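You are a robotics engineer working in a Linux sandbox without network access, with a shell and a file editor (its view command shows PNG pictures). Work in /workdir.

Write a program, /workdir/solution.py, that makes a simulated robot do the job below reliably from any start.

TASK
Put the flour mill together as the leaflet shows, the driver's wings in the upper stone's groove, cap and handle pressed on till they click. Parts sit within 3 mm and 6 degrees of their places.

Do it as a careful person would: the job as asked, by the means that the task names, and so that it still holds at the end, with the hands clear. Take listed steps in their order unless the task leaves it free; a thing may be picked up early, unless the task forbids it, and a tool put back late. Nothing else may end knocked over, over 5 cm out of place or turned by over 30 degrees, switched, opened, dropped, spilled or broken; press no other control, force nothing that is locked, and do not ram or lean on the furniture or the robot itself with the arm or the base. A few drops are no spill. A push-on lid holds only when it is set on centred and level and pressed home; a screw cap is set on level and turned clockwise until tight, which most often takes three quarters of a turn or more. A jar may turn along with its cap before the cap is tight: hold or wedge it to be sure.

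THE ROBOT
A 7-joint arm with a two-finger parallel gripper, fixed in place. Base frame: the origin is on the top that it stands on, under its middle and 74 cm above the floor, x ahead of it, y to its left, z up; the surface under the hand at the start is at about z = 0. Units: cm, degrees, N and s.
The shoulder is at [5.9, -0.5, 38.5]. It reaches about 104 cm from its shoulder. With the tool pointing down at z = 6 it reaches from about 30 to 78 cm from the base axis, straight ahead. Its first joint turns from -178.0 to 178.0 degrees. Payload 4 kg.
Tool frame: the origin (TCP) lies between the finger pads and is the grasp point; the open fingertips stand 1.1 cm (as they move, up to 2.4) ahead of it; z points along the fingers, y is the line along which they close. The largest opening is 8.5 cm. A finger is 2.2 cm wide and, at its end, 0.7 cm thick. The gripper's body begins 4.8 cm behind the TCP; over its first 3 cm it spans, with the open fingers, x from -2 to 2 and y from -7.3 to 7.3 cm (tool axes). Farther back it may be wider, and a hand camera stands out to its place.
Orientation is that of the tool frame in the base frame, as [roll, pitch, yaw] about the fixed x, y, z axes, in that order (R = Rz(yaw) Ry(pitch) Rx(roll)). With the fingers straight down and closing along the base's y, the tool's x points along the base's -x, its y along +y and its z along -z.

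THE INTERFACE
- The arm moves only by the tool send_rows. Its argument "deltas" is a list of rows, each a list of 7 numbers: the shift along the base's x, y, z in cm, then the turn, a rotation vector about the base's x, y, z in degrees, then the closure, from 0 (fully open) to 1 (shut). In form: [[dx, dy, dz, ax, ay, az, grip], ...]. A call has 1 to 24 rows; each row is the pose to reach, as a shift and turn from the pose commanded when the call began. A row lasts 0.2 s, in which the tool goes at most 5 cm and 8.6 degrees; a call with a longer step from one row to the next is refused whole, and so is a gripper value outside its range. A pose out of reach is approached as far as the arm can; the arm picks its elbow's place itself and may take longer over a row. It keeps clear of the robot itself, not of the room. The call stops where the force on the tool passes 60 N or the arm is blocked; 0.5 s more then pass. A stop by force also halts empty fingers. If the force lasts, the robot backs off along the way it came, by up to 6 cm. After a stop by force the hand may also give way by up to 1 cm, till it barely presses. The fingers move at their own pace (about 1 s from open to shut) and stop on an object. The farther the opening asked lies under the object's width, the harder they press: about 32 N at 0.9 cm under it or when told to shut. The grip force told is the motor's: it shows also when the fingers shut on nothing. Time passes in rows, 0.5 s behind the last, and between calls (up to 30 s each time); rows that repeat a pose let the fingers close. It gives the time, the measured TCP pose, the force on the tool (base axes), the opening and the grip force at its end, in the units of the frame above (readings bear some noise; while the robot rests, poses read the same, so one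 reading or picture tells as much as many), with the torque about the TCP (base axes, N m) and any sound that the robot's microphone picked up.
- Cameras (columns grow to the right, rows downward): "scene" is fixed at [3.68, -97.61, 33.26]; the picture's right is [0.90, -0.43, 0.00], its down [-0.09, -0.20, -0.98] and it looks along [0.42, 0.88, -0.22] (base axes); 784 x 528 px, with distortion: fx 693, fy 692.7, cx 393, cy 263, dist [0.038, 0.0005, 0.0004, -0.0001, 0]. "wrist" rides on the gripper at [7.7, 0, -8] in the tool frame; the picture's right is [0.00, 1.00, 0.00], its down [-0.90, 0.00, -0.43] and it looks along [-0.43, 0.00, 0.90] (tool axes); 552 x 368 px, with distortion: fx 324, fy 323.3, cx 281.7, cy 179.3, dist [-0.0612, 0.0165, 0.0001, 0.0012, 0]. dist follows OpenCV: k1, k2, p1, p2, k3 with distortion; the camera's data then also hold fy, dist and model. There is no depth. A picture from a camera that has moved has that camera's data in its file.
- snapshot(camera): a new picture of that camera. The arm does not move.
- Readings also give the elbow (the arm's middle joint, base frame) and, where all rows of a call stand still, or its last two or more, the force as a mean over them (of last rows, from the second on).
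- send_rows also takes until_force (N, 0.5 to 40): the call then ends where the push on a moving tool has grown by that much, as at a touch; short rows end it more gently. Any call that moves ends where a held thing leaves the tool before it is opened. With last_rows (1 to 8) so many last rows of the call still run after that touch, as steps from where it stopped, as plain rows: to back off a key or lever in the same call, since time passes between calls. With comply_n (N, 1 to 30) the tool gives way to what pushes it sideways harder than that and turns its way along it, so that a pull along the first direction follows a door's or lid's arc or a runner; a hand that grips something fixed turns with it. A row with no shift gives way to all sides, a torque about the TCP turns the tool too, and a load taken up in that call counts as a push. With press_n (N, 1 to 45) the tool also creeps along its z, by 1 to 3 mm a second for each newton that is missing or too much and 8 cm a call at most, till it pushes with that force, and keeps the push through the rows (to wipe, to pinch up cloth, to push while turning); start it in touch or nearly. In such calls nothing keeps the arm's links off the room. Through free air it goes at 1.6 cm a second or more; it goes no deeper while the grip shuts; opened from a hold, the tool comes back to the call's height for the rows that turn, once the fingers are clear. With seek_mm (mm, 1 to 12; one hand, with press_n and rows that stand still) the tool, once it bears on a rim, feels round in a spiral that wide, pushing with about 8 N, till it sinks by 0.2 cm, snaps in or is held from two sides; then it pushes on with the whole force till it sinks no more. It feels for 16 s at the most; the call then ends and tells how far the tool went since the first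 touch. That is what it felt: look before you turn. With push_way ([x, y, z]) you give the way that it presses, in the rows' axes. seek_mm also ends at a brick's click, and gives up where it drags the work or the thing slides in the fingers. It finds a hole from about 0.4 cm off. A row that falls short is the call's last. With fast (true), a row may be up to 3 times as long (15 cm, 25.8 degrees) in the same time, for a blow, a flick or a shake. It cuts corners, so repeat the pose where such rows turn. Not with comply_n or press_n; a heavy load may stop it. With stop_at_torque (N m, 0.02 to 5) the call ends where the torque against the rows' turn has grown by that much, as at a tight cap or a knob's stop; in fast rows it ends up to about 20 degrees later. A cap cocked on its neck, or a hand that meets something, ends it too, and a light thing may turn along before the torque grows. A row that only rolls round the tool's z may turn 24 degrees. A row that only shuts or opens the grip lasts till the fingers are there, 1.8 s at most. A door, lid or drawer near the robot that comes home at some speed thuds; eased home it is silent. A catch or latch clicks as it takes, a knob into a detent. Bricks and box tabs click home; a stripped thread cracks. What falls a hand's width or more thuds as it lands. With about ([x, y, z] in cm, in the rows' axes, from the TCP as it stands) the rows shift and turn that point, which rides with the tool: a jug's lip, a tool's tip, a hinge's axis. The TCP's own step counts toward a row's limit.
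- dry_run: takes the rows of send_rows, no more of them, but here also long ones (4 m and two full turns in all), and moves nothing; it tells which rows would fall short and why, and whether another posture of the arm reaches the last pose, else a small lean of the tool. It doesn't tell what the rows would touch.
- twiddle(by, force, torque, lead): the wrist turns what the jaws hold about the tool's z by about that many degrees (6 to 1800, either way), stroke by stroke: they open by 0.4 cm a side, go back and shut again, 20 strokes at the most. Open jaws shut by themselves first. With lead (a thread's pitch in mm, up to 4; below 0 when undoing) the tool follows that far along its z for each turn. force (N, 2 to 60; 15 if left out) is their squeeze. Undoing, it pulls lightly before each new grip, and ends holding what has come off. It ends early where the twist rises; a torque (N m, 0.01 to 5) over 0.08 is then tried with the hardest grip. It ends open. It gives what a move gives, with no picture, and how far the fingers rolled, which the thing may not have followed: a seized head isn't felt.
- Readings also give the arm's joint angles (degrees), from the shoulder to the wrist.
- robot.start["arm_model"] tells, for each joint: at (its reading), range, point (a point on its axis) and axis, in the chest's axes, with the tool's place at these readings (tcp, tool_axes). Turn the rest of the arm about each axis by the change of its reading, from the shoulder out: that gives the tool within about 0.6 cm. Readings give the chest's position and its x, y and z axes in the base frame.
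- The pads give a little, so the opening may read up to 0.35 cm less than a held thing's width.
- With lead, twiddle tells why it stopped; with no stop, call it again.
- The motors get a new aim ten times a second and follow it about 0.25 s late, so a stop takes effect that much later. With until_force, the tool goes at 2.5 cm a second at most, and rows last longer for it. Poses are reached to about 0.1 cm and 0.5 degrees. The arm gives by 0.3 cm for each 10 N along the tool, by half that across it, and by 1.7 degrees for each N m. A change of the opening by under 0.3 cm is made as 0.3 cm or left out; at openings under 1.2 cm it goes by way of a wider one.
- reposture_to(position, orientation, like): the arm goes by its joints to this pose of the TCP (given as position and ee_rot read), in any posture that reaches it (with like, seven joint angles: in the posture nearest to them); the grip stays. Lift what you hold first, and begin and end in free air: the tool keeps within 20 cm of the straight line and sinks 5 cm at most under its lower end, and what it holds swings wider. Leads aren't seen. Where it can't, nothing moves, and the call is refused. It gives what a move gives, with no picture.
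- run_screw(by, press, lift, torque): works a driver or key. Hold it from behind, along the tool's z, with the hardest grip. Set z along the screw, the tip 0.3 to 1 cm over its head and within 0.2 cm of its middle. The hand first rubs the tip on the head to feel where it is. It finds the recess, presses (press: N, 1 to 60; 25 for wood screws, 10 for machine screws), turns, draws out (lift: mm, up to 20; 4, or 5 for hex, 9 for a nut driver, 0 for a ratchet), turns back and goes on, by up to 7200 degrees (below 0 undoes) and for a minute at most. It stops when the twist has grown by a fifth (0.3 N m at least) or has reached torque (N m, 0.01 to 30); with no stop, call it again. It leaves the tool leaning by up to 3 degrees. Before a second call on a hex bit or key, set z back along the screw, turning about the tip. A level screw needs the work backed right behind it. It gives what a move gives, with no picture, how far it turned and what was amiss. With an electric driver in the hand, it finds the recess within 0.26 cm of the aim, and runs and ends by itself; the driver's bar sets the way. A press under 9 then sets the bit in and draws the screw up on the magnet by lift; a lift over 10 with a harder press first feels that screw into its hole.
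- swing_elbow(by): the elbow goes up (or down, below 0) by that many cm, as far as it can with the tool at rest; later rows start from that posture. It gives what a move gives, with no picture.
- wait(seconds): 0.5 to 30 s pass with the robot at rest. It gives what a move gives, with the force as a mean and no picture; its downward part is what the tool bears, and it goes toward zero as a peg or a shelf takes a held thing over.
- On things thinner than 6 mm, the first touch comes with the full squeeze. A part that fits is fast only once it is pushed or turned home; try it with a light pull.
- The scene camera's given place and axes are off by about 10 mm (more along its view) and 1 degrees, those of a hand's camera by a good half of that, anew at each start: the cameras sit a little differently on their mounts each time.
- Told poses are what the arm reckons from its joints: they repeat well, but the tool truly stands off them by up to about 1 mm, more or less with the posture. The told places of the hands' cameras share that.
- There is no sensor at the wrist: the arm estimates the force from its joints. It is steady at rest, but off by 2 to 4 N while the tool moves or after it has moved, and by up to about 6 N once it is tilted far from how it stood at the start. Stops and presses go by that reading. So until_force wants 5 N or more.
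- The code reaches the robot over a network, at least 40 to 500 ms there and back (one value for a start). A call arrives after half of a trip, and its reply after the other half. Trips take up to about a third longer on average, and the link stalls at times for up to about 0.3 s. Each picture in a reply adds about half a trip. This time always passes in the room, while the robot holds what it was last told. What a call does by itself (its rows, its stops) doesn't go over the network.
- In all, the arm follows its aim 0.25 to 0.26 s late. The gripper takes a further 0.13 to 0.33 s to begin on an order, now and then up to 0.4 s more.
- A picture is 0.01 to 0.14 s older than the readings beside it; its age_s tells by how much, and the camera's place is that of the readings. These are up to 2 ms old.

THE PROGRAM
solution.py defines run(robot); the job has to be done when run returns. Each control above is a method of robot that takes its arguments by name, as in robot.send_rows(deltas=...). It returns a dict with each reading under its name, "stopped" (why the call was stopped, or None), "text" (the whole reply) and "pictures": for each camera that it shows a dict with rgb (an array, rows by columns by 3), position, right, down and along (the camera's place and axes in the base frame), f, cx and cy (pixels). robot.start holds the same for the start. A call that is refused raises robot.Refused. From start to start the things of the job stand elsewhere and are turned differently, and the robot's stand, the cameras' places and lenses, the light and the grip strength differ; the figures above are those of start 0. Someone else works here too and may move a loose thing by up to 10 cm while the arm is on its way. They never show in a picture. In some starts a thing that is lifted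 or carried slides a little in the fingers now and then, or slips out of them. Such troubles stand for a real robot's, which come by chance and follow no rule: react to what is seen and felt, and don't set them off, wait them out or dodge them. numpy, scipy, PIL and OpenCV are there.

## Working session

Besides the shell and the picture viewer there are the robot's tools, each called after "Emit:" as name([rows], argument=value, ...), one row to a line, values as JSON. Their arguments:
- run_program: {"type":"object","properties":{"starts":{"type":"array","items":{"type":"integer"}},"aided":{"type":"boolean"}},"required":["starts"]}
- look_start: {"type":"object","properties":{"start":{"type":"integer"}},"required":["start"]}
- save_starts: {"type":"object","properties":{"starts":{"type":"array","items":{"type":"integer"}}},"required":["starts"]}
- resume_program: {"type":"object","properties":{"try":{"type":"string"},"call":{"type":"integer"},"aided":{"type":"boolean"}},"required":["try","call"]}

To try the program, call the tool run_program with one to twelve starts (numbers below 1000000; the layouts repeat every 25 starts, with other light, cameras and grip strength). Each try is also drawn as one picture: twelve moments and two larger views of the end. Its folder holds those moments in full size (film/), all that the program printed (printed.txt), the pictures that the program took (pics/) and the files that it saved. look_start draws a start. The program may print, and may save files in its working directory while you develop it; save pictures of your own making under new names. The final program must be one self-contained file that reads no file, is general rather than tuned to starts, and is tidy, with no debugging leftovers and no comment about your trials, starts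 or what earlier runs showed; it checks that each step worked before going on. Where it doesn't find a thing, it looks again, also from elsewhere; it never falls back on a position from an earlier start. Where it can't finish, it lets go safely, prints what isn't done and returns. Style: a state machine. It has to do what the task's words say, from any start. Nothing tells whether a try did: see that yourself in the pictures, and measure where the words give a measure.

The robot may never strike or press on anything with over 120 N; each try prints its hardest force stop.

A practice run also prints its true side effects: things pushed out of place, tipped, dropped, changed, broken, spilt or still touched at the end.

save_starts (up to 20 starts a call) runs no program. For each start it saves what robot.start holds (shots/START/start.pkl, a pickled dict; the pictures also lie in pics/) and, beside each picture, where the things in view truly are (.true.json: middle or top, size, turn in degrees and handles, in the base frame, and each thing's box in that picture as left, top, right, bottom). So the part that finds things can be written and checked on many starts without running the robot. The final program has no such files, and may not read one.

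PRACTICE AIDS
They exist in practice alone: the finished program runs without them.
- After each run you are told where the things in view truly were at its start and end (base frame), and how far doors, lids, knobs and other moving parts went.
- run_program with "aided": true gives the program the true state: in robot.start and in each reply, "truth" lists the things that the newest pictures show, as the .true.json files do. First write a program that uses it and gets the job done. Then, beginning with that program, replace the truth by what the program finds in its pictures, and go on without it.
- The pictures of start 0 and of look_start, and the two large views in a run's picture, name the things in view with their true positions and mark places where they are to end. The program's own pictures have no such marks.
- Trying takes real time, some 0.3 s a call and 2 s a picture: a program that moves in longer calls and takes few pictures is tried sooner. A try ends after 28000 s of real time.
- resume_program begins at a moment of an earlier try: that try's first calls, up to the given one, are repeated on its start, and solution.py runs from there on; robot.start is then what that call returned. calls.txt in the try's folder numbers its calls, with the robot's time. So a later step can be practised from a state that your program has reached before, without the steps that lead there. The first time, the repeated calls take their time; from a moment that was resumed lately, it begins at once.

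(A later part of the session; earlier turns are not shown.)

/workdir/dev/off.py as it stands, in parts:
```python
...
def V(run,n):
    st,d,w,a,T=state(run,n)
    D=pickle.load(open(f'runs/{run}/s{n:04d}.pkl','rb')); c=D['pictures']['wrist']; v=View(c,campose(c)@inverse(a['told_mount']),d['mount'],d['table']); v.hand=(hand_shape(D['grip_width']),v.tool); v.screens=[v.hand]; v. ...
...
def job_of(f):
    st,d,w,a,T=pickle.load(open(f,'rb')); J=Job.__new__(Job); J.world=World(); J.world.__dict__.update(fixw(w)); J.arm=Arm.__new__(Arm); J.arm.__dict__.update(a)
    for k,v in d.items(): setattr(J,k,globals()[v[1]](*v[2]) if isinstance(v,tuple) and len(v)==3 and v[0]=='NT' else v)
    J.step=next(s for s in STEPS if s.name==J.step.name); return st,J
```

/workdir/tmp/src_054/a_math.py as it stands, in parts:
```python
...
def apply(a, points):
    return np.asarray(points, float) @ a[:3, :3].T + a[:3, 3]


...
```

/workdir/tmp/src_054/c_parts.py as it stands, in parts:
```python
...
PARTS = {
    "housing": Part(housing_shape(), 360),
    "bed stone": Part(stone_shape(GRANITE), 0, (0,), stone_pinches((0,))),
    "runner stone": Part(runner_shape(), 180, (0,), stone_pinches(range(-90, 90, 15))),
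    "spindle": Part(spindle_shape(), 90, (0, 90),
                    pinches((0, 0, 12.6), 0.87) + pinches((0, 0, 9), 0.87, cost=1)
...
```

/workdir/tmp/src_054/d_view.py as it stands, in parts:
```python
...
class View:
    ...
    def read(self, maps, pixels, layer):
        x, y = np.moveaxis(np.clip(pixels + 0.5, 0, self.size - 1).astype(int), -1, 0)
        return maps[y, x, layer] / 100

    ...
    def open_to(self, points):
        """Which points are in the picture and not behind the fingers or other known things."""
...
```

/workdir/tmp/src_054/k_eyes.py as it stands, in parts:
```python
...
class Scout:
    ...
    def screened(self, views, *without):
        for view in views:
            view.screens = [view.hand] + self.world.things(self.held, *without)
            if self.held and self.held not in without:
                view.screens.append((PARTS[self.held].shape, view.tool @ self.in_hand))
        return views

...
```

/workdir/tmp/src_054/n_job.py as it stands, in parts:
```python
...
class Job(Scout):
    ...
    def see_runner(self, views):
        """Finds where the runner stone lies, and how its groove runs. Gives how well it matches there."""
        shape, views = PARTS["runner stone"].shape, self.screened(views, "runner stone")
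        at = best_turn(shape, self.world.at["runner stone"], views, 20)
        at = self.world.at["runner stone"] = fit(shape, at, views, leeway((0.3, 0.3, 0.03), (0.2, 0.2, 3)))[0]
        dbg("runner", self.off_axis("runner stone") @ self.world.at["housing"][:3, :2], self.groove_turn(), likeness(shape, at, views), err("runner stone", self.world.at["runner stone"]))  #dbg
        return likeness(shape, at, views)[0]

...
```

```bash
cd /workdir && cat src/n_job.py
```

```text
# ----------------------------------------------------------------------------
# The job, as a state machine
# ----------------------------------------------------------------------------

# seat: the part's pose in the mill's frame. entry: how far from the seat it first meets anything.
# guide: the part that it has to line up with there. bed: the part that it lines up with in the end.
# short: how far from the seat the fingers take it. snug: within that of the seat, a touch means that it is on.
# finish: the state that brings it home once it is let go. way: the side from which it comes.
# cocks: up to what height over the seat it can get stuck at a slant.
Step = namedtuple("Step", "name seat entry guide bed short snug finish way cocks",
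                  defaults=(0.0, 0.35, "check", Z, 0.0))
SPINDLE_FOOT = 4.0
SPINDLE_TIP = SPINDLE_FOOT + SPINDLE_LENGTH


def threaded(name, height, guide, bed, **more):
    return Step(name, shift(z=height), SPINDLE_TIP - height, guide, bed, **more)


STEPS = [
    Step("bed stone", shift(z=DECK), BUSH_TOP - DECK, "housing", "housing"),
    Step("runner stone", shift(z=DECK + STONE), 0.0, "housing", "housing"),
    Step("spindle", shift(z=SPINDLE_FOOT), DECK + 2 * STONE - SPINDLE_FOOT, "housing", "housing", snug=2.6),
    threaded("driver", 9.8, "spindle", "runner stone"),
    threaded("spring", 12.2, "spindle", "driver"),
    threaded("hoop", DECK, "housing", "runner stone", short=2.2, snug=4.7, finish="rock", cocks=4.7),
    threaded("hopper", 11.0, "hoop", "housing"),
    threaded("bar", 14.9, "spindle", "hopper", cocks=3.6),
    threaded("crank", 16.6, "spindle", "bar", cocks=3.0),
    threaded("cap", 18.2, "crank", "crank", snug=0.4, finish="click", cocks=2.0),
    Step("handle", shift(PIN_AT, 0, 17.4), PIN_TOP - 0.8, "crank", "crank", snug=0.55, finish="click", cocks=2.8),
    Step("drawer", shift(0, FRONT, SILL), 7.8, "housing", "housing", short=2.9, snug=3.5, finish="shut", way=-Y),
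]
HOVER, SLIDE, TOUCH, BACKLASH = 1.3, 2.0, 7.0, 7.5
MOST_SETBACKS, MOST_PECKS, MOST_PUSHES, MOST_NUDGES, MOST_PARKS = 12, 24, 24, 3, 4


class Job(Scout):
    """Each state is a method that does one thing, checks it, and names the next state."""

    def __init__(self, robot):
        super().__init__(robot)
        self.step, self.done = STEPS[0], []
        self.setbacks, self.trouble, self.shunned = 0, None, []
        self.nudges, self.parks = Counter(), Counter()
        self.clicks_before, self.mill_in_doubt = 0, False
        self.grip = self.source = self.target = self.as_gripped = None
        self.parking, self.came_from = False, {}
        self.turned, self.drop, self.way_out = np.eye(4), 0.0, Z

    @property
    def next_look(self):
        return "inspect" if self.step.name in self.done else "check"

    @property
    def clicked(self):
        return self.arm.clicks > self.clicks_before

    @property
    def entry(self):
        return 0.0 if self.parking else self.step.entry

    @property
    def way(self):
        return Z if self.parking else self.world.at["housing"][:3, :3] @ self.step.way

    @property
    def overreach(self):
        """By how much a stone lay farther out than the shoulder lifts it with ease."""
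        return max(stance(self.source.tool)[1] - 86, 0) * self.step.name.endswith("stone")

    @property
    def slid(self):
        """How far the held part seems to have slid out of the fingers."""
        return max((self.arm.tool @ (self.as_gripped - self.in_hand))[:3, 3] @ self.way, 0)

    def run(self, state="start"):
        while state != "end":
            dbg("==", state, self.step.name); checkpoint(self, state)  #dbg
            try:
                state = getattr(self, state)()
            except Exception as trouble:
                dbg("!! setback", state, trouble if isinstance(trouble, Setback) else "CRASH " + __import__("traceback").format_exc())  #dbg
                state = "recover" if self.note_setback(trouble) else "give_up"

    def note_setback(self, trouble):
        """Counts a setback and tells of it. False once the part has had too many."""
        self.setbacks, self.trouble = self.setbacks + 1, f"{self.step.name}: {trouble}"
        print(f"Setback with the {self.trouble}.")
        return self.setbacks <= MOST_SETBACKS

    def bear_with(self, trouble):
        """Notes a setback that the state itself has an answer to."""
        if not self.note_setback(trouble):
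            raise Setback("it has been tried too often")

    def mill_frame(self, name):
        """The mill's frame as a seated part has it: moved to that part's axis at its top, and turned with it."""
        housing, part = self.world.at["housing"], PARTS[name]
        local = inverse(housing) @ self.world.at[name]
        top = apply(local, (0, 0, part.shape.corners[:, 2].max()))
        return housing @ shift(*top[:2]) @ turn(z=wrap(heading(local[:3, 0]), part.period) if part.period else 0)

    def track(self, height):
        """The pose of the part on its way down, at a height over its seat."""
        if self.parking:
            return raised(self.target.at, height)
        step = self.step
        high = step.entry - 1.9
        low = max(high - 1.5, 0.3 * high)
        share = np.interp(height, (low, high), (0, 1)) if high > 0 else 1
        frame = between(self.mill_frame(step.bed), self.mill_frame(step.guide), share)
        return pose(self.way * height + Z * min(height / 10, 0.2) * (1 - self.way[2])) @ frame @ step.seat @ self.turned

    def height(self):
        """How far the held part is over its seat."""
        return (self.arm.tool @ self.in_hand - self.track(0))[:3, 3] @ self.way

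    def on_mill(self, at):
        """Whether a part at this pose is over the place where it belongs."""
        seat = self.world.at["housing"] @ self.step.seat
        return np.linalg.norm(at[:2, 3] - seat[:2, 3]) < 2.5 and at[2, 3] > seat[2, 3] - 1.5

    def holding(self):
        return abs(self.arm.opening - self.grip.width) < max(0.25, 0.15 * self.grip.width)

    def must_hold(self):
        """Makes sure that the part is in the fingers. They narrow once the spindle has slid down to its thin tip."""
        if not self.holding():
            self.shunned.append(self.grip)
            raise Setback("it has slipped out of the fingers")
        if self.held == "spindle" and self.arm.opening < 0.78:
            tips = apply(inverse(self.in_hand), Z * fingertip(self.arm.opening))
            self.in_hand = self.in_hand @ shift(z=min(tips[2] - SHOULDER - 0.1, 0))

    def start(self):
        self.survey(20 * (self.setbacks % 3) - 60 * (self.setbacks % 3 == 2))
        return "locate"

    def locate(self):
        if len(self.done) >= LIMIT: return "end"  #dbg
        self.passed_over, self.world.pile = ("housing", *self.done), DECK + STONE * min(len(self.done), 2)
        if self.mill_in_doubt:
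            self.find_mill()
        if len(self.done) == len(STEPS):
            return "inspect"
        self.step = STEPS[len(self.done)]
        name, enough = self.step.name, SURE - 0.04 if self.setbacks > 1 else FOUND
        if not (name in self.world.at and self.measure(name) > enough or self.find(name)):
            raise Setback("it is not to be seen")
        return "plan"

    def move_mill(self, to):
        """Notes a new pose of the housing. What is on it goes along."""
        move = to @ inverse(self.world.at["housing"])
        for name in ("housing", *self.done):
            self.world.at[name] = move @ self.world.at[name]

    def find_mill(self):
        before = self.world.at["housing"]
        found = self.measure("housing") > FOUND or self.find("housing")
        now, self.world.at["housing"] = self.world.at.get("housing"), before
        if not found:
            raise Setback("the mill is not to be seen")
        self.move_mill(now if now[:3, 0] @ before[:3, 0] > 0 else now @ shift(y=-2.5) @ turn(z=180))
        self.mill_in_doubt = False

    def see_mill(self, views):
        """Makes sure that the mill still stands where it stood, give or take a little."""
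        shape, views = PARTS["housing"].shape, self.screened(views, "housing")
        belief = leeway((0.1, 0.1, 0.01), (0.01, 0.01, 0.3))
        at = fit(shape, self.world.at["housing"], views, belief, (3, 2, 1.5, 1, 1))[0]
        dbg("mill", likeness(shape, at, views), err("housing", at))  #dbg
        if likeness(shape, at, views)[0] < FOUND - 0.1:
            self.find_mill()
        else:
            self.move_mill(at)

    def mill_has_moved(self, view):
        """Whether a picture that should show the housing fairly well shows it gone from its place."""
        shape, at, views = PARTS["housing"].shape, self.world.at["housing"], self.screened([view], "housing")
        return view.open_to(apply(at, shape.specks)).mean() > 0.22 and not stays(shape, at, views, 10.0, 0.14)

    def plan(self):
        step, self.parking = self.step, False
        self.drop = 0.0 if self.on_mill(self.world.at[step.name]) else step.short
        goal = pose(self.way * self.drop) @ self.world.at["housing"] @ step.seat
        move = plan_move(self.world, step.name, goal, step.entry * self.way[2] + HOVER, self.shunned)
        if move is None:
            return "make_room"
        self.grip, self.source, self.target, self.parking = move
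        self.came_from.setdefault(step.name, self.source.at)
        self.parks[step.name] += self.parking
        if self.parking and self.parks[step.name] > MOST_PARKS:
            self.shunned.append(self.grip)
            self.bear_with("it needs yet another grip")
        self.turned, self.drop = (np.eye(4), 0.0) if self.parking else (inverse(goal) @ self.target.at, self.drop)
        dbg("plan", self.grip.cost, self.grip.tool[:3, 3], self.source.cost, stance(self.source.tool), self.source.opening, self.target.cost, stance(self.target.tool), self.target.opening, self.parking)  #dbg
        return "pick"

    def make_room(self):
        """Where no grip will do, looks at the loose parts next to the wanted one, and sets one of them aside."""
        world, wanted = self.world, self.step.name
        self.bear_with("there is no room to grip it")

        def distance(step):
            shape = PARTS[step.name].shape
            return cloud_gap(world.at[step.name], shape.bounds, apply(world.at[wanted], PARTS[wanted].shape.cloud), 9)

        loose = [step for step in STEPS if step.name in world.at and step.name not in (wanted, "spindle", *self.done)]
        for step in sorted((step for step in loose if distance(step) < 4), key=distance):
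            before = distance(step)
            if self.measure(step.name) < FOUND:
                del world.at[step.name]
            if step.name not in world.at or distance(step) > before + 0.5:
                return "plan"
            move = plan_aside(world, step.name)
            if move:
                self.grip, self.source, self.target, self.parking = move
                self.step, self.turned, self.drop = step, np.eye(4), 0.0
                return "pick"
        return "locate"

    def grasp(self, above):
        """Comes down on the part from a height, if it is still where it was seen, and closes the fingers on it."""
        name, arm, grip = self.step.name, self.arm, self.grip
        shape, at, up = PARTS[name].shape, self.source.at, self.source.way
        self.way_out = up
        self.go(within_reach(pose(up * above) @ self.source.tool))
        arm.open_to(self.source.opening)
        views = self.screened([self.snap()], name)
        at = fit(shape, at, views, leeway((0.1, 0.1, 0.04), (0.3, 0.3, 1)), (3, 2, 1.5, 1, 1))[0]
        dbg("before pick", likeness(shape, at, views), change(self.source.at, at)); show("pick", views, shape, at)  #dbg
        if name not in self.done and not stays(shape, at, views, 10.0, 0.22):
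            raise Setback("it has moved")
        tool = at @ grip.tool
        if not (arm.line(pose(up * 3) @ tool, 1.0, until_force=12) and arm.line(tool, 0.3, until_force=9)):
            if apart(arm.tool, tool) > 0.45:
                self.shunned.append(grip)
                raise Setback("the fingers met something")
        arm.open_to(0)
        off = apply(inverse(arm.tool), tool[:3, 3])
        dbg("gripped", arm.opening, grip.width, off)  #dbg
        if not self.holding():
            self.shunned.append(grip)
            raise Setback("the fingers did not close on it")
        self.held, self.way_out = name, way_up(tool)
        self.in_hand = self.as_gripped = shift(off[0], 0, off[2]) @ inverse(grip.tool)

    def pick(self):
        at, step = self.source.at, self.step
        clear = step.seat[2, 3] + step.entry + HOVER + SLIDE - at[2, 3] if self.on_mill(at) else 0.0
        self.grasp(max(5.0, clear))
        self.clicks_before = self.arm.clicks
        if self.overreach:
            inward = unit((SHOULDER_AT - at[:3, 3]) * (1, 1, 0))
            self.arm.move_by(Z * 6 + inward * self.overreach, 0.12)
        else:
            self.arm.move_by(way_up(self.source.tool) * max(clear, 6.0 if self.held == "spindle" else 3.5), 0.6)
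        self.must_hold()
        if self.slid > 0.5:
            self.arm.move_by(Z * self.slid, 0.6)
        return "carry"

    def see_held(self, earlier=()):
        """Finds how the part sits between the pads, from a new picture and earlier ones. Gives the picture."""
        part, view = PARTS[self.held], self.snap()
        self.must_hold()
        views = [each.taken_from(view.tool) for each in earlier] + self.screened([view], self.held)
        at = find_held(part, view.tool @ self.in_hand, self.grip, views)
        dbg("held", likeness(part.shape, at, views)[0], change(view.tool @ self.in_hand @ pose(self.grip.centre), at @ pose(self.grip.centre)), err(self.held, at)); show("held", views[-1:], part.shape, at)  #dbg
        self.in_hand = inverse(view.tool) @ at
        return view

    def see_guide(self, views):
        """Sets the place of the guide right, by the pictures that also show the held part."""
        name, world = self.step.guide, self.world
        shape, before = PARTS[name].shape, world.at[name]
        if name == "spindle":
            self.see_spindle(views, 0.3)
        else:
            belief = leeway((0.08, 0.08, 0.02), (0.05, 0.05, 0.3))
            world.at[name] = fit(shape, before, self.screened(views, name), belief, (3, 2, 1.5, 1, 1))[0]
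        dbg("guide", likeness(shape, world.at[name], views), change(before @ shift(z=shape.corners[:, 2].max()), world.at[name] @ shift(z=shape.corners[:, 2].max())), err(name, world.at[name])); show("guide", views[-1:], shape, world.at[name])  #dbg

    def see_spindle(self, views, lean):
        """Finds how the seated spindle leans and is turned."""
        shape, at = PARTS["spindle"].shape, self.world.at["spindle"]
        views, belief = self.screened(views, "spindle"), leeway((0.02, 0.02, 0.03), (lean, lean, 3 * lean))
        starts = [nudged(at, np.r_[0, 0, 0, step]) for step in lattice(1.5 * lean, 1.0)]
< truncated lines 293-464 >
...ol)[2, 3], arm.force)  #dbg
        arm.move_by(Z * 6, 0.8)
        arm.open_to(FULL_OPENING)
        return "check"

    def click(self):
        """Presses the part home with the shut fingertips, harder each time, till it clicks."""
        arm, top = self.arm, PARTS[self.step.name].shape.corners[:, 2].max()
        tool, = self.best_pushers([[shift(z=top + fingertip(0)) @ turn(z=yaw) @ DOWN] for yaw in range(0, 360, 15)], 0)
        arm.open_to(0)
        self.go(raised(tool, self.proud() + 1.4))
        touched = not arm.line(raised(tool, -1.0), 0.2, until_force=TOUCH)
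        dbg("  touch", (arm.tool - tool)[2, 3], arm.force, arm.clicks)  #dbg
        for force in (9, 13, 17, 21, 26, 31, 38, 45):
            if touched and not self.clicked:
                arm.follow([arm.aim] * 6, press_n=force)
                dbg("  press", force, (arm.tool - tool)[2, 3], arm.force, arm.clicks)  #dbg
        self.world.at[self.step.name] = self.track(max((arm.tool - tool)[2, 3], 0))
        arm.move_by(Z * 5, 0.8)
        arm.open_to(FULL_OPENING)
        return "check"

    def shut(self):
        """Pushes the drawer in by its knob, with the side of the shut fingers."""
        arm = self.arm
        tool, = self.best_pushers([[shift(0, -3.4, 0.7) @ turn(x=lean) @ turn(z=yaw) @ DOWN @ shift(z=-fingertip(0))]
                                   for lean in (0, 10, 20) for yaw in (-90, 90)], 0)
        arm.open_to(0)
        self.go(pose(self.way * (self.proud() + 1.6)) @ tool)
        arm.line(pose(self.way * -0.8) @ tool, 0.2, until_force=TOUCH)
        dbg("  touch", (arm.tool - tool)[:3, 3] @ self.way, arm.force, arm.clicks)  #dbg
        self.world.at["drawer"] = self.track(max((arm.tool - tool)[:3, 3] @ self.way, 0))
        arm.move_by(self.way * 2, 0.8)
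        arm.move_by(Z * 6)
        arm.open_to(FULL_OPENING)
        return self.next_look

    def see_placed(self, views, left_at):
        """The best match for a part that is home, on its way there, cocked or beside its seat: likeness and pose."""
        step, part, home = self.step, PARTS[self.step.name], self.track(0)
        shape, yaws = part.shape, range(-48, 49, 6) if part.period else [0]

        def best_fit(poses, reach, starts=()):
            guesses, moves = [], lattice(reach, 0.15)
            for at in poses:
                scores = likeness(shape, at, views, moves, 0.1)
                guesses.append((scores.max(), pose(moves[scores.argmax()]) @ at))
            fits = [fit(shape, at, views, leeway(0.3, 3), (3, 2, 2, 1.5, 1.5, 1, 1))[0]
                    for at in [*starts] + [at for _, at in leading(guesses, 3 if starts else 9)]]
            return max(((likeness(shape, at, views)[0], at) for at in fits), key=score_of)

        level = best_fit(map(self.track, np.arange(0, self.entry + 1, 0.4)), 0.6, [left_at, home])
        if not step.cocks or level[0] > 0.4 and apart(level[1], home) < (0.5 if part.period else 0.3):
            return level
        cocked = best_fit([nudged(at @ turn(z=yaw), np.r_[0, 0, 0, tip], apply(at, Z * shape.middle[2] / 2))
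                           for tip, yaw in product(lattice(3.6, 1.0) * 6, yaws)
                           for at in map(self.track, np.arange(np.linalg.norm(tip) / 14, step.cocks, 0.4))], 0.6)
        other = max(cocked, best_fit([home @ turn(z=yaw) for yaw in yaws], 3.0), key=score_of)
        return other if other[0] > level[0] + 0.02 else level

    def see_runner(self, views):
        """Finds where the runner stone lies, and how its groove runs. Gives how well it matches there."""
        shape, views = PARTS["runner stone"].shape, self.screened(views, "runner stone")
        at = best_turn(shape, self.world.at["runner stone"], views, 20)
        at = self.world.at["runner stone"] = fit(shape, at, views, leeway((0.3, 0.3, 0.03), (0.2, 0.2, 3)))[0]
        dbg("runner", self.off_axis("runner stone") @ self.world.at["housing"][:3, :2], self.groove_turn(), likeness(shape, at, views), err("runner stone", self.world.at["runner stone"]))  #dbg
        return likeness(shape, at, views)[0]

    def runner_stays(self, views):
        """Whether the runner stone is still in its place. If not, it is to be set on again."""
        name = "runner stone"
        if name in self.done and self.parks[name] < MOST_PARKS:
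            if self.see_runner(views) < FOUND - 0.1 or np.linalg.norm(self.off_axis(name)) > 0.6:
                self.bear_with("the runner stone has left its place")
                self.done.remove(name)
                self.parks[name] += 1
        return name in self.done

    def check(self):
        """Looks whether the part sits in its place."""
        name, world = self.step.name, self.world
        shape, left_at = PARTS[name].shape, world.at[name]
        world.at[name] = self.track(0)
        centre = apply(world.at[name], shape.middle)
        tip = apply(world.at["spindle"], [Z * SPINDLE_LENGTH]) if "spindle" in self.done + [name] else None
        views = self.look(centre if tip is None or name == "drawer" else (centre + tip[0]) / 2, 22, 38, 3, name)
        self.see_mill(views)
        score, at = self.see_placed(self.screened(views, name), left_at)
        world.at[name] = at
        bare = tip is not None and "crank" not in self.done + [name] * int(score > FOUND)
        if bare and any(view.open_to(tip)[0] for view in self.screened(views, "spindle")):
            self.see_spindle(views, 1.0)
            dbg("spindle", change(np.eye(4), inverse(world.at["housing"]) @ world.at["spindle"]), err("spindle", world.at["spindle"]))  #dbg
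        if name in ("runner stone", "hoop") and self.misfit(self.step)[1] < 0.35:
            self.see_runner(views)
        dbg("check", score, self.misfit(self.step), err(name, at)); show("check", views, shape, at, [(PARTS["spindle"].shape, world.at["spindle"])])  #dbg
        if score < FOUND - 0.08:
            self.bear_with("it is not on the mill")
            world.at[name] = left_at
            if not self.find(name):
                world.at[name] = left_at
                raise Setback("it is not to be seen")
            return "plan"
        return "take_out" if name == "spindle" and not self.runner_stays(views) else self.verdict()

    def verdict(self):
        """Says how to go on from where the part was just seen."""
        step = self.step
        aside, height = self.misfit(step)
        if step.finish == "click":
            home = self.clicked
        else:
            home = height < 0.35 and aside < (0.2 if step.finish == "shut" else 1.3)
        if not home:
            self.bear_with("it is not home")
            beside = np.linalg.norm((self.track(self.proud()) - self.world.at[step.name])[:3, 3])
            if step.finish == "check" or beside > 1.2 + (step.finish == "rock") or self.proud() > step.snug:
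                return "plan"
            return "level" if step.finish == "rock" and angle(self.world.at["hoop"][:3, 2], Z) > 4 else step.finish
        if step.name == "runner stone" and self.wants_nudge(step):
            return "straighten"
        if step.name == "hoop" and self.wants_grind():
            return "grind"
        self.done.append(step.name)
        self.setbacks, self.shunned = 0, []
        return "locate"

    def true_place(self, step, at):
        """Of the poses in which a part is in its place, the nearest to a pose."""
        seat, period = self.world.at["housing"] @ step.seat, PARTS[step.name].period
        yaw = heading((inverse(seat) @ at)[:3, 0])
        return seat @ turn(z=yaw - wrap(yaw, period) if period else yaw)

    def misfit(self, step):
        """How far any point of a part is beside its place, and how far above or below."""
        at, corners = self.world.at[step.name], PARTS[step.name].shape.corners
        off = apply(at, corners) - apply(self.true_place(step, at), corners)
        return np.array([np.linalg.norm(off[:, :2], axis=1).max(), np.abs(off[:, 2]).max()])

    def wants_nudge(self, step):
        return self.misfit(step)[0] > 0.22 and self.nudges[step.name] < MOST_NUDGES

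    def straighten(self):
        """Pinches a part that is on but out of true, and slides it to its place."""
        step, world = self.step, self.world
        self.nudges[step.name] += 1
        site = Site(world, PARTS[step.name], world.at[step.name], world.cloud(step.name))
        _, self.grip, self.source, self.target = best_move(site, site, self.shunned)
        if self.grip is None:
            return self.next_look
        dbg("plan", self.grip.cost, self.grip.tool[:3, 3], self.source.cost, stance(self.source.tool), self.source.opening)  #dbg
        self.grasp(5.0)
        self.see_held()
        at = self.arm.tool @ self.in_hand
        move = change(at, self.true_place(step, at)) * (1, 1, 0, 0, 0, 1)
        self.arm.line(nudged(self.arm.tool, move, at[:3, 3]), 0.1, until_force=TOUCH)
        dbg("nudged", move, self.arm.force, self.arm.stopped)  #dbg
        self.let_go()
        return self.next_look

    def off_axis(self, name):
        return (apply(self.world.at[name], PARTS[name].shape.middle) - self.world.at["housing"][:3, 3]) * (1, 1, 0)

    def groove_turn(self):
        return wrap(heading((inverse(self.world.at["housing"]) @ self.world.at["runner stone"])[:3, 0]), 180)

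    def wants_grind(self):
        off = max(np.linalg.norm(self.off_axis(name)) for name in ("hoop", "runner stone"))
        return (off > 0.19 or abs(self.groove_turn()) > 3) and self.nudges["spindle"] < MOST_NUDGES

    def grind(self):
        """Sets the runner stone true by the spindle; the hoop goes along. The driver can only shove the stone
        across its groove, so the stone gets a quarter turn, then the shove, and is turned back."""
        arm, askew = self.arm, self.groove_turn()
        self.nudges["spindle"] += 1
        foot = self.world.at["housing"] @ shift(z=SPINDLE_FOOT)
        lean = np.clip(4.0 * self.off_axis("runner stone") @ foot[:3, 0], -1.9, 1.9)
        path = [(0, askew), (lean, askew), (lean, 95), (-lean, 95), (-lean, -BACKLASH), (-lean, 0), (0, 0)]
        side = min(range(0, 360, 90), key=lambda side: abs(stance(foot @ turn(z=side + 45) @ DOWN)[5]))
        tools = [foot @ turn(y=tip) @ shift(z=SHOULDER) @ turn(z=side + yaw) @ DOWN for tip, yaw in path]
        arm.open_to(3.0)
        self.go(raised(tools[0], 5.0))
        if arm.line(tools[0], 0.4, until_force=9):
            arm.open_to(0)
            for tool in tools[1:]:
                arm.line(tool, 0.15 if angle(tool[:3, 0], arm.aim[:3, 0]) < 20 else 0.7, until_force=15)
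                dbg("  grind", arm.stopped, arm.force, change(tool, arm.tool))  #dbg
            arm.open_to(3.0)
        arm.move_by(Z * 5, 0.8)
        arm.open_to(FULL_OPENING)
        return "check"

    def inspect(self):
        """Looks the whole mill over, and has what is out of true set right."""
        world, steps = self.world, {step.name: step for step in STEPS}
        views = self.look(apply(world.at["housing"], (1.5, -1.5, 13)), 27, 35, 3)
        views += self.look(apply(world.at["housing"], (0, FRONT, 6)), 26, 40, 1, "drawer")
        self.see_mill(views)
        astray = []
        for name in ("hoop", "hopper", "bar", "crank", "cap", "handle", "drawer"):
            shape, seen = PARTS[name].shape, self.screened(views, name)
            at = self.mill_frame("crank") @ steps[name].seat if name in ("cap", "handle") else world.at[name]
            at = best_turn(shape, at, seen, 12) if name in ("bar", "crank") else at
            world.at[name] = fit(shape, at, seen, leeway(0.3, (1, 1, 3)), (3, 2, 2, 1.5, 1.5, 1, 1))[0]
            dbg("inspect", name, likeness(shape, world.at[name], seen), self.misfit(steps[name]), err(name, world.at[name]))  #dbg
            if self.misfit(steps[name]).max() > 0.5 or likeness(shape, world.at[name], seen)[0] < 0.12:
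                astray.append(name)
        show("inspect", views, PARTS["hopper"].shape + PARTS["housing"].shape.moved(shift(z=-11)), world.at["hopper"], [(PARTS[n].shape, world.at[n]) for n in ("bar", "crank", "cap", "handle", "drawer")])  #dbg
        for name, state in (("bar", "straighten"), ("cap", "straighten"), ("handle", "straighten"), ("drawer", "shut")):
            if self.wants_nudge(steps[name]):
                self.step = steps[name]
                self.nudges[name] += state == "shut"
                return state
        print("Not quite in place: " + ", ".join(astray) if astray else "The mill is put together.")
        return "end"

    def lift_clear(self):
        """Takes the held part back out the way it went in."""
        if self.way[2] < 0.5 and self.height() < self.entry + 0.5:
            self.arm.line(self.track(self.entry + HOVER) @ inverse(self.in_hand), 0.6, until_force=15)
        self.arm.move_by(Z * np.clip(self.entry + HOVER + SLIDE - self.height(), 2, 16), 0.6, until_force=15)

    def back_off(self):
        """Gets the empty fingers clear of whatever they were at."""
        arm = self.arm
        if self.grip and arm.opening < FULL_OPENING - 0.5:
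            arm.open_to(max(arm.opening, min(self.grip.width + 0.8, FULL_OPENING)))
            arm.move_by(self.way_out * 6, 0.8, until_force=15)
        arm.open_to(FULL_OPENING)

    def recover(self):
        """Gets the hand clear after a setback, and goes on from what it has or has not in its fingers."""
        if self.world.unseen_below:
            return "start"
        at = self.arm.tool @ self.in_hand if self.held else None
        if self.held and self.holding():
            if not self.parking and self.on_mill(at) and -0.7 < self.height() < self.step.snug:
                return "release"
            self.lift_clear()
            go_on = self.parking or self.setbacks % 2 or self.on_mill(self.source.at) or self.overreach
            return "carry" if go_on else "put_back"
        self.held = None
        self.back_off()
        if at is None:
            at = self.world.at.get(self.step.name)
        else:
            self.world.at[self.step.name] = raised(at, self.world.ledge(at[None, :3, 3])[0] - at[2, 3])
        return "check" if at is not None and self.on_mill(at) and self.step.name not in self.done else "locate"

    def give_up(self):
        """Sets down what it holds, gets clear, and tells what is left."""
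        with suppress(Exception):
            if self.held and self.holding():
                with suppress(Setback):
                    self.lift_clear()
                    self.go(raised(self.source.at, self.entry + HOVER) @ inverse(self.in_hand), 3.0)
                self.arm.move_by(Z * (1 - self.arm.tool[2, 3]), 0.4, until_force=TOUCH)
                self.let_go()
            self.back_off()
        left = ", ".join(step.name for step in STEPS[len(self.done):]) or "the last look over the mill"
        print(f"Not done: {left} ({self.trouble}).")
        return "end"


def run(robot):
    return dev_run(robot)  #dbg
    Job(robot).run()
```

```bash
cd /workdir && sed -n 290,468p src/n_job.py
```

```text
        shape, at = PARTS["spindle"].shape, self.world.at["spindle"]
        views, belief = self.screened(views, "spindle"), leeway((0.02, 0.02, 0.03), (lean, lean, 3 * lean))
        starts = [nudged(at, np.r_[0, 0, 0, step]) for step in lattice(1.5 * lean, 1.0)]
        fits = [fit(shape, start, views, belief, (3, 2, 1.5, 1, 1), STILL[0], at)[0] for start in starts]
        self.world.at["spindle"] = max(fits, key=lambda at: likeness(shape, at, views)[0])

    def carry(self):
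        self.go(within_reach(raised(self.track(self.entry + HOVER), SLIDE) @ inverse(self.in_hand)), 3.0)
        return "align"

    def mind_wrist(self):
        """Makes sure that the wrist has room at the seat, with the part as it now sits in the fingers."""
        tool = self.track(self.drop) @ inverse(self.in_hand)
        if self.world.gap(tool, BODY_BOXES[3:], self.world.cloud(self.held)) < -0.3:
            dbg("!! no room for the wrist")  #dbg
            if not self.parking:
                raise Setback("it sits askew in the fingers")
            self.target = self.target._replace(at=self.target.tool @ self.in_hand)

    def hover(self, height, pace, force):
        self.mind_wrist()
        self.arm.line(self.track(self.entry + height) @ inverse(self.in_hand), pace, until_force=force)

    def align(self):
        views = [self.see_held()]
        if not (self.parking or self.setbacks) and self.mill_has_moved(views[0]):
            return "put_back"
        for _ in range(3):
            self.hover(HOVER, 0.5, 15)
            before = self.in_hand
            views = [views[-1], self.see_held(views[-1:])]
            if apart(before, self.in_hand) < 0.3:
                break
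        if not self.parking:
            self.see_guide(views)
            if self.held == "spindle" and not self.runner_stays(views):
                return "put_back"
        self.hover(0.7, 0.3, TOUCH)
        return "insert"

    def descend(self, down_to, aside):
        """Lowers the held part along its track, a little aside of it, till it touches. False if it did."""
        self.mind_wrist()
        start = self.height()
        heights = np.linspace(start, down_to, 2 + int(abs(start - down_to) / 0.14))[1:]
        fading = np.clip((heights + 1) / start, 0, 1) if start > 1 else np.ones(len(heights))
        poses = [nudged(self.track(height), aside * share) for height, share in zip(heights, fading)]
        free = self.arm.follow([at @ inverse(self.in_hand) for at in poses], until_force=TOUCH)
        dbg("  descend", free, self.height(), aside, self.arm.force, self.arm.clicks)  #dbg
        self.must_hold()
        return free

    def feel_for_seat(self, aside):
        """Lowers the held part till it touches, even if it has not slid in the fingers as it seemed to."""
        if self.descend(-1.0 - self.slid, aside):
            self.see_held()
            if self.height() < -0.7 and not self.parking:
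                raise Setback("it finds nothing to rest on")
        elif self.height() < -0.35:
            self.in_hand = inverse(self.arm.tool) @ pose(-self.way * self.height()) @ self.arm.tool @ self.in_hand

    def rub(self):
        """Slides and turns the caught part to and fro under a light push, so that it can drop in."""
        at, phases = self.track(self.height() - 0.15), np.linspace(0, 2 * math.pi, 72)
        across = self.mill_frame(self.step.bed)[:3, 1]
        self.arm.follow([nudged(at, np.r_[across * 0.18 * math.sin(phase), Z * 2.5 * math.sin(6 * phase)])
                         @ inverse(self.in_hand) for phase in phases], until_force=15)

    def insert(self):
        """Lowers the part to its seat. Where it catches, lifts it a hair and tries again beside that place."""
        aside, pecks, caught, snug = np.zeros(6), 0, math.inf, 0.35 if self.parking else self.step.snug
        for _ in range(MOST_PECKS):
            if self.drop:
                self.descend(self.drop, aside)
            else:
                self.feel_for_seat(aside)
            if self.height() < max(snug, self.drop + 0.2):
                return "release"
            if self.height() < caught - 0.4:
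                pecks = 0
            if pecks % 8 == 0:
                self.see_held()
                if self.height() < snug or self.parking:
                    return "release"
            caught, pecks = self.height(), pecks + 1
            if self.held == "driver" and caught < 1.1 and pecks % 2:
                aside = np.zeros(6)
                self.rub()
                continue
            spread = (0.12 if caught > self.entry - 0.5 or self.held == "spindle" else 0.06) * math.sqrt(pecks)
            aside = np.r_[apply(swing(Z, self.way) @ turn(z=137.5 * pecks), (spread, 0, 0)),
                          Z * (0, 1, -1)[pecks % 3] * min(pecks / 2, 5) * max(self.way[2], 0.2)]
            self.arm.move_by(self.way * 0.35, 0.35)
            self.arm.line(nudged(self.track(caught + 0.35), aside) @ inverse(self.in_hand), 0.3)
        if caught < min(SLIDE, self.entry - 1.0):
            self.descend(-1.0, np.zeros(6))
            return "release"
        raise Setback("it does not go in")

    def let_go(self):
        arm, name = self.arm, self.held
        self.world.at[name] = arm.tool @ self.in_hand
        arm.open_to(self.target.opening)
        self.held = None
        self.way_out = self.target.way
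        arm.move_by(self.way_out * max(5.0, self.entry * self.way[2] + 1.0), 0.8)
        arm.open_to(FULL_OPENING)

    def release(self):
        self.let_go()
        return "locate" if self.parking else self.step.finish

    def put_back(self):
        """Frees the hand, so as to look for the mill afresh."""
        self.target, self.parking, self.drop, self.mill_in_doubt = self.source, True, 0.0, True
        self.bear_with("the mill may have moved")
        return "carry"

    def take_out(self):
        """Takes the spindle back to where it came from, so that the runner stone can go on again."""
        world, step = self.world, self.step
        source, target = (Site(world, PARTS[step.name], at, world.cloud(step.name), step.entry + HOVER)
                          for at in (world.at[step.name], self.came_from[step.name]))
        cost, *move = best_move(source, target, self.shunned)
        if math.isinf(cost):
            raise Setback("there is no room to grip it")
        self.grip, self.source, self.target = move
        self.parking, self.turned, self.drop = True, np.eye(4), 0.0
        return "pick"

    def proud(self):
        """How far from its seat the part is thought to be."""
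        return (self.world.at[self.step.name] - self.track(0))[:3, 3] @ self.way

    def best_pushers(self, choices, opening):
        """Of several sets of tool poses, given in the frame of the seated part, the set that suits the arm best."""
        home, cloud, spin = self.track(0), self.world.cloud(self.step.name), self.arm.stance()[5]

        def cost(tool):
            cramped = max(1.0 - self.world.room(tool, opening, cloud), 0)
            return effort(tool) + 10 * cramped + abs(stance(tool)[5] - spin) / 200

        return min(([home @ each for each in choice] for choice in choices), key=lambda tools: sum(map(cost, tools)))

    def rock(self):
        """Works the snug hoop down over the stones, with the open fingertips on one side and the other in turn."""
        arm, on_rim = self.arm, shift(3.5, 0, 5.4) @ turn(y=25) @ shift(-1.1, 0, fingertip(FULL_OPENING))
        tools = self.best_pushers([[turn(z=yaw + side) @ on_rim @ turn(z=side + spin) @ DOWN for side in (0, 180)]
                                   for yaw in range(0, 180, 15) for spin in (0, 180)], FULL_OPENING)
        sides, gains, lead = [self.proud()] * 2, [1.0, 1.0], 1.0
        for k in range(MOST_PUSHES):
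            side = k % 2
            self.go(raised(tools[side], max(sides) + 1.4))
            arm.line(raised(tools[side], max(min(sides) - lead, -1.1)), 0.3, until_force=36)
            height = (arm.tool - tools[side])[2, 3]
            dbg("  rock", height, arm.force)  #dbg
            gains[side], sides[side] = sides[side] - height, height
            lead += 0.2 * (gains[side] < 0.4)
            arm.move_by(Z * 2.5, 0.8)
            self.world.at["hoop"] = self.track(max(*sides, 0))
            if height < -0.5 or max(gains) < 0.15 and (max(sides) < 0.2 or lead > 2.2):
                break
        return "check"

    def level(self):
        """Presses a cocked hoop down at the highest point of its rim, with the shut fingertips."""
        arm, at = self.arm, inverse(self.track(0)) @ self.world.at["hoop"]
        uphill = unit(Z - at[:3, 2] * at[2, 2])
        x, y, z = apply(at, (0, 0, 5.4)) + 5.6 * uphill
        on_rim = shift(x, y, 5.4) @ turn(z=heading(uphill)) @ shift(0.35, 0, fingertip(0))
        tool, = self.best_pushers([[on_rim @ turn(z=side) @ DOWN] for side in (0, 180)], 0)
        arm.open_to(0)
        self.go(raised(tool, z - 4.0))
        arm.line(raised(tool, max(z - 8.0, -0.5)), 0.2, until_force=36)
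        dbg("  level", z - 5.4, (arm.tool - tool)[2, 3], arm.force)  #dbg
        arm.move_by(Z * 6, 0.8)
        arm.open_to(FULL_OPENING)
        return "check"
```

```bash
cd /workdir && cat dev/off.py dev/t73.py; ls runs | tail -20; ls runs/055_start30 | head -30; cat src/d_view.py | sed -n 1,120p
```

```text
import sys; sys.path.insert(0,'dev')
exec(open('dev/lib.py').read())
class R: pass
def state(run,n):
    ck=max(int(f[-8:-4]) for f in glob.glob(f'runs/{run}/ck*') if int(f[-8:-4])<n)
    return pickle.load(open(f'runs/{run}/ck{ck:04d}.pkl','rb'))
def V(run,n):
    st,d,w,a,T=state(run,n)
    D=pickle.load(open(f'runs/{run}/s{n:04d}.pkl','rb')); c=D['pictures']['wrist']; v=View(c,campose(c)@inverse(a['told_mount']),d['mount'],d['table']); v.hand=(hand_shape(D['grip_width']),v.tool); v.screens=[v.hand]; v.truth={t['name']:t for t in D.get('truth') or []}; return v
def terr(name,at,v):
    t=v.truth.get(TN[name]); c=apply(at,PARTS[name].shape.middle)
    return 'no truth' if not t else f"{(c-t['centre']).round(2)} y{wrap(heading(at[:,0])-t['yaw'],PARTS[name].period or 1):.1f} tilt {angle(at[:3,2],Z):.1f}/{t['tilt']}"
def fixw(w):
    if 'fittings' in w['at']: f=w['at'].pop('fittings'); w['at'].update(socket=f,peg=f)
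    return w
def world_of(run,n):
    st,d,w,a,T=state(run,n); W=World(); W.__dict__.update(fixw(w)); return W,d,T
def survey_of(run):
    fs=sorted(glob.glob(f'runs/{run}/ck*')); st,d,w,a,T=pickle.load(open(fs[1],'rb')); n1=int(fs[1][-8:-4]); vs=[]
    for f in sorted(glob.glob(f'runs/{run}/s0*.pkl')):
        if int(f[-8:-4])>n1: break
        D=pickle.load(open(f,'rb')); c=D['pictures']['wrist']; v=View(c,campose(c)@inverse(a['told_mount']),d['mount'],d['table']); v.hand=(hand_shape(D['grip_width']),v.tool); v.screens=[v.hand]; vs.append(v)
    W=World(); W.__dict__.update(fixw(w)); S=Scout.__new__(Scout); S.world=W; S.held=None; S.passed_over=(); S.mount=d['mount']; S.table=d['table']
    class F: truth=T; log=sys.stdout; n=0
    REC[0]=F; return S,vs,T
def truth_of(n):
    T={}
    for k in (n,n%25,n%25+25):
        for f in glob.glob(f'shots/{k}/pics/*.true.json'):
            d=json.load(open(f)); d=d if isinstance(d,list) else d['things']
            for t in d: T.setdefault(t['name'],t)
    return T
def first_views(run,count=6):
    st,d,w,a,T=state(run,1); vs=[]
    for f in sorted(glob.glob(f'runs/{run}/s0*.pkl'))[:count]:
        D=pickle.load(open(f,'rb')); c=D['pictures']['wrist']; v=View(c,campose(c)@inverse(a['told_mount']),a['told_mount'],None); v.hand=(hand_shape(D['grip_width']),v.tool); v.screens=[v.hand]; vs.append(v)
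    t=table_colour(vs)
    for v in vs: v.table=t
    return vs
def true_pose(name,T):
    t=T[TN[name]]; return pose(t['centre'])@turn(z=t['yaw'])@pose(-PARTS[name].shape.middle)
def snaps(run,n,count):
    return [k for k in sorted(int(f[-8:-4]) for f in glob.glob(f'runs/{run}/s0*.pkl')+glob.glob(f'runs/{run}/s1*.pkl')) if k>n][:count]
def scout(run,n):
    W,d,T=world_of(run,n); S=Scout.__new__(Scout); S.world=W; S.held=None; S.passed_over=d['passed_over']; S.mount=d['mount']; S.table=d['table']
    class F: truth=dict(T); log=open('/dev/null','w'); n=0
    REC[0]=F; return S
def job_of(f):
    st,d,w,a,T=pickle.load(open(f,'rb')); J=Job.__new__(Job); J.world=World(); J.world.__dict__.update(fixw(w)); J.arm=Arm.__new__(Arm); J.arm.__dict__.update(a)
    for k,v in d.items(): setattr(J,k,globals()[v[1]](*v[2]) if isinstance(v,tuple) and len(v)==3 and v[0]=='NT' else v)
    J.step=next(s for s in STEPS if s.name==J.step.name); return st,J
# find_held on recorded first looks at the held spindle; the runner at align and at the spindle's check
exec(open('dev/off.py').read()); exec(open('src/n_job.py').read()); VERBOSE=False
for d in [d for g in sys.argv[1:] for d in sorted(glob.glob('runs/'+g))]:
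    L=open(d+'/log.txt').read().split('\n'); run=d[5:]; c=0
    def after(i,k): return [int(x.split(']')[0].strip(' [')) for x in L[i:] if x.endswith('snap')][:k]
    for i,l in enumerate(L):
        if l=='== align spindle':
            n,n2=after(i,2); ck=max(int(f[-8:-4]) for f in glob.glob(f'runs/{run}/ck*') if int(f[-8:-4])<n); st,J=job_of(f'runs/{run}/ck{ck:04d}.pkl')
            v=V(run,n); views=J.screened([v],'spindle'); at=find_held(PARTS['spindle'],v.tool@J.in_hand,J.grip,views)
            s=f"{run} {n} held {likeness(PARTS['spindle'].shape,at,views)[0]:.2f} {terr('spindle',at,v)}"
            if not J.parking:
                J.in_hand=inverse(v.tool)@at; views=J.screened([v],'runner stone'); J.see_runner(views); r=J.world.at['runner stone']
                s+=f" | runner {likeness(PARTS['runner stone'].shape,r,views)[0]:.2f} {terr('runner stone',r,v)[:28]}"
            print(s,flush=True)
        if l=='== check spindle':
            ns=after(i,3); ck=max(int(f[-8:-4]) for f in glob.glob(f'runs/{run}/ck*') if int(f[-8:-4])<ns[0]); st,J=job_of(f'runs/{run}/ck{ck:04d}.pkl')
            views=J.screened([V(run,k) for k in ns],'runner stone'); was=terr('runner stone',J.world.at['runner stone'],views[-1])[:28]; J.see_runner(views); r=J.world.at['runner stone']
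            print(f"      check runner {likeness(PARTS['runner stone'].shape,r,views)[0]:.2f} {terr('runner stone',r,views[-1])[:28]} was {was}",flush=True)
054_start123
054_start138
054_start141
054_start142
054_start143
054_start144
054_start149
054_start25
054_start30
054_start32
054_start35
054_start37
055_start144
055_start151
055_start153
055_start25
055_start30
055_start32
055_start35
055_start37
calls.txt
ck0000.pkl
ck0080.pkl
ck0091.pkl
ck0103.pkl
ck0107.pkl
ck0116.pkl
ck0117.pkl
ck0120.pkl
ck0130.pkl
ck0142.pkl
ck0150.pkl
ck0153.pkl
ck0159.pkl
ck0160.pkl
ck0163.pkl
ck0174.pkl
ck0186.pkl
ck0195.pkl
ck0200.pkl
ck0206.pkl
ck0207.pkl
ck0210.pkl
ck0223.pkl
ck0234.pkl
ck0240.pkl
ck0245.pkl
ck0250.pkl
ck0256.pkl
ck0257.pkl


# ----------------------------------------------------------------------------
# Pictures, and fitting shapes to their edges
# ----------------------------------------------------------------------------

# Each material's ranges of lightness, warmth and tint (against the table's) and of roughness.
ANY = (-9, 9)
LOOKS = {
    WOOD: ((-1.6, -0.12), (0.09, 0.5), (-0.15, 0.2), ANY),
    OAK: (ANY, (0.06, 0.4), (-0.15, 0.2), ANY),
    PINE: ((-0.5, 9), (-0.3, -0.08), (-0.1, 0.07), (-9, -3.6)),
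    TIMBER: (ANY, (-0.27, 9), ANY, ANY),
    STEEL: ((-0.6, 9), (-9, -0.3), ANY, ANY),
    MIRROR: (ANY, (-9, -0.25), ANY, ANY),
    COIL: ((-0.95, 9), (-9, -0.1), ANY, (-3.8, 9)),
    IRON: ((-9, -0.42), (-9, -0.15), ANY, ANY),
    SHADE: ((-9, -0.45), ANY, ANY, ANY),
    COPPER: (ANY, (0.38, 9), (0.0, 9), ANY),
    BRASS: (ANY, (0.0, 9), (-9, -0.17), ANY),
    GRANITE: (ANY, (-9, -0.36), ANY, (-3.4, 9)),
    SANDSTONE: (ANY, (-0.37, -0.1), ANY, (-3.5, 9)),
    PAPER: ((-0.5, 9), (-9, -0.3), ANY, ANY),
}
SOFTNESS = (0.25, 0.1, 0.1, 0.5)
BEARINGS = 8


def colours(rgb):
    """Each pixel's lightness, warmth, tint and roughness."""
    red, green, blue = cv2.split(np.log(cv2.GaussianBlur(rgb, (0, 0), 1.0) + 8))
    grey = np.log(rgb.mean(2) + 8)
    grain = np.abs(cv2.GaussianBlur(grey, (0, 0), 0.7) - cv2.GaussianBlur(grey, (0, 0), 1.6))
    rough = cv2.GaussianBlur(np.log(cv2.medianBlur(grain, 5) + 0.004), (0, 0), 1.5)
    return cv2.merge([(red + green + blue) / 3, red - blue, red + blue - 2 * green, rough])


def table_colour(views):
    seen = np.concatenate([colours(view.rgb)[::4, ::4].reshape(-1, 4) for view in views])
    return np.median(seen[seen[:, 1] > min(0.45, np.percentile(seen[:, 1], 85))], axis=0) * (1, 1, 1, 0)


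class View:
    """One picture of the hand camera, with what is known to stand in its way."""

    def __init__(self, picture, tool, mount, table):
        self.rgb = np.asarray(picture["rgb"], np.float32)[:, :, :3]
        self.size = np.array(self.rgb.shape[1::-1])
        self.focal = np.array([picture["f"], picture.get("fy", picture["f"])], float)
        self.centre = np.array([picture["cx"], picture["cy"]], float)
        self.lens = np.asarray(picture.get("dist", np.zeros(5)), float)
        self.tool, self.table = tool, table
        self.screens = []
        self.mounted(mount)
        red, green, blue = cv2.split(self.rgb)
        self.tones = cv2.merge([(red + green + blue) / 3, (red - blue) * 0.9, (red + blue - 2 * green) * 0.9])

    def mounted(self, mount):
        self.camera = self.tool @ mount
        self.from_base = inverse(self.camera)
        self.eye = self.camera[:3, 3]

    def taken_from(self, tool):
        """The same picture as if the hand had stood elsewhere, which is true of what it holds."""
        twin = copy.copy(self)
        twin.edges, twin.materials, twin.tool = self.edges, self.materials, tool
        twin.mounted(inverse(self.tool) @ self.camera)
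        twin.screens = [(self.hand[0], tool)]
        return twin

    @cached_property
    def materials(self):
        """For each pixel and material, from 0 to 100: how like it the pixel looks."""
        features = cv2.split((colours(self.rgb) - self.table).astype(np.float32))
        out = np.zeros(self.rgb.shape[:2] + (PAPER + 1,), np.int8)
        for stuff, ranges in LOOKS.items():
            like = 100.0
            for value, (low, high), soft in zip(features, ranges, SOFTNESS):
                like = like * np.clip(np.minimum(value - low, high - value) / soft + 0.5, 0, 1)
            out[..., stuff] = cv2.GaussianBlur(like, (0, 0), 0.8)
        return out

    @cached_property
    def edges(self):
        """For each pixel and bearing, from 0 to 100: how plainly an edge runs by it, across that bearing."""
        tones = cv2.GaussianBlur(self.tones, (0, 0), 0.9)
        gain = np.sqrt(140 / (tones[..., 0] + 20))
        right, down = (cv2.Sobel(tones, cv2.CV_32F, *way, scale=1 / 8) for way in ((1, 0), (0, 1)))
        busy = cv2.GaussianBlur(np.sqrt((right ** 2 + down ** 2).sum(2)) * gain, (0, 0), 5)
        out = np.zeros(self.rgb.shape[:2] + (BEARINGS,), np.int8)
        x, y = np.meshgrid(np.arange(-5, 6), np.arange(-5, 6))
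        for k in range(BEARINGS):
            c, s = math.cos(k * math.pi / BEARINGS), math.sin(k * math.pi / BEARINGS)
            stroke = np.exp(-(x * c + y * s) ** 2 / 0.5 - (y * c - x * s) ** 2 / 12)
            over, along = (np.sqrt((cv2.filter2D(slope, -1, stroke / stroke.sum()) ** 2).sum(2))
                           for slope in (right * c + down * s, down * c - right * s))
            strength = np.maximum(over - along, 0) * gain
            out[..., k] = 100 * strength ** 2 / (strength ** 2 + (1.5 + 0.6 * busy) ** 2)
        return out

    @cached_property
    def lines(self):
        """The rays through the two ends of each long, straight edge."""
        layers = np.clip([self.tones[..., 0], 1.5 * self.tones[..., 1] + 40], 0, 255).astype(np.uint8)
        found = [cv2.createLineSegmentDetector().detect(layer)[0] for layer in layers]
        ends = np.vstack([np.zeros((0, 1, 4))] + [each for each in found if each is not None]).reshape(-1, 2, 2)
        flat = (ends[np.linalg.norm(ends[:, 1] - ends[:, 0], axis=1) > 22] - self.centre) / self.focal
        flat /= 1 + self.lens[0] * (flat ** 2).sum(2, keepdims=True)
        return unit(np.dstack([flat, np.ones(flat.shape[:2])])) @ self.camera[:3, :3].T

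    def read(self, maps, pixels, layer):
        x, y = np.moveaxis(np.clip(pixels + 0.5, 0, self.size - 1).astype(int), -1, 0)
        return maps[y, x, layer] / 100

    def pixels(self, points):
        p = apply(self.from_base, points)
        depth = np.maximum(p[..., 2], 0.5)
        x, y = np.clip(p[..., 0] / depth, -1.5, 1.5), np.clip(p[..., 1] / depth, -1.5, 1.5)
        k1, k2, p1, p2, k3 = self.lens
        rr = x * x + y * y
```

```bash
cd /workdir && cat > dev/t80.py <<'EOF'
# how visible the runner is at align and at the spindle's check
exec(open('dev/off.py').read()); exec(open('src/n_job.py').read()); VERBOSE=False
for d in [d for g in sys.argv[1:] for d in sorted(glob.glob('runs/'+g))]:
    L=open(d+'/log.txt').read().split('\n'); run=d[5:]; c=0
    def after(i,k): return [int(x.split(']')[0].strip(' [')) for x in L[i:] if x.endswith('snap')][:k]
    for i,l in enumerate(L):
        if l in('== align spindle','== check spindle'):
            ns=after(i,2 if 'align' in l else 3)
            if len(ns)<2: continue
            try:
                ck=max(int(f[-8:-4]) for f in glob.glob(f'runs/{run}/ck*') if int(f[-8:-4])<ns[0]); st,J=job_of(f'runs/{run}/ck{ck:04d}.pkl')
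                if J.parking and 'align' in l: continue
                views=J.screened([V(run,k) for k in ns],'runner stone')
            except Exception as e: print(run,l,e); continue
            sh=PARTS['runner stone'].shape; at=J.world.at['runner stone']
            vis=[round(float(v.open_to(apply(at,sh.specks)).mean()),2) for v in views]
            print(run,l,vis,round(float(J.see_runner(views)),2),flush=True)
EOF
(python dev/t80.py '055_*' & python dev/t80.py '054_start1[12]*' & python dev/t80.py '054_start1[34]*' & wait) 2>&1 | grep -v '^runner' | sort
```

```text
      ~~~~^^^^^^^^^^^^^^
      ~~~~^^^^^^^^^^^^^^
    L=open(d+'/log.txt').read().split('\n'); run=d[5:]; c=0
    L=open(d+'/log.txt').read().split('\n'); run=d[5:]; c=0
  File "/workdir/dev/t80.py", line 4, in <module>
  File "/workdir/dev/t80.py", line 4, in <module>
055_start144 == align spindle [0.87, 0.87] 0.56
055_start144 == check spindle [0.9, 0.9, 0.93] 0.57
055_start151 == align spindle [0.93, 0.93] 0.57
055_start151 == check spindle [0.93, 0.93, 0.93] 0.59
055_start153 == align spindle [0.9, 0.9] 0.56
055_start153 == check spindle [0.9, 0.93, 0.97] 0.57
055_start25 == align spindle [0.37, 0.47] 0.52
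055_start25 == check spindle [0.87, 0.9, 0.9] 0.54
055_start30 == align spindle [0.0, 0.0] 0.0
055_start30 == align spindle [0.0, 0.0] 0.0
055_start30 == align spindle [0.0, 0.0] 0.0
055_start30 == align spindle [0.0, 0.0] 0.0
055_start30 == align spindle [0.0, 0.0] 0.0
055_start30 == check spindle [0.93, 0.9, 0.87] 0.53
055_start32 == align spindle [0.77, 0.77] 0.51
055_start32 == check spindle [0.77, 0.77, 0.8] 0.49
055_start35 == align spindle [0.97, 0.97] 0.15
055_start35 == align spindle [0.97, 0.97] 0.58
055_start35 == check spindle [0.93, 0.93, 0.93] 0.55
055_start37 == align spindle [0.73, 0.73] 0.13
055_start37 == align spindle [0.9, 0.9] 0.58
055_start37 == check spindle [0.7, 0.67, 0.63] 0.13
055_start37 == check spindle [0.9, 0.93, 0.97] 0.56
FileNotFoundError: [Errno 2] No such file or directory: 'runs/054_start123/log.txt'
FileNotFoundError: [Errno 2] No such file or directory: 'runs/054_start138/log.txt'
Traceback (most recent call last):
Traceback (most recent call last):
```

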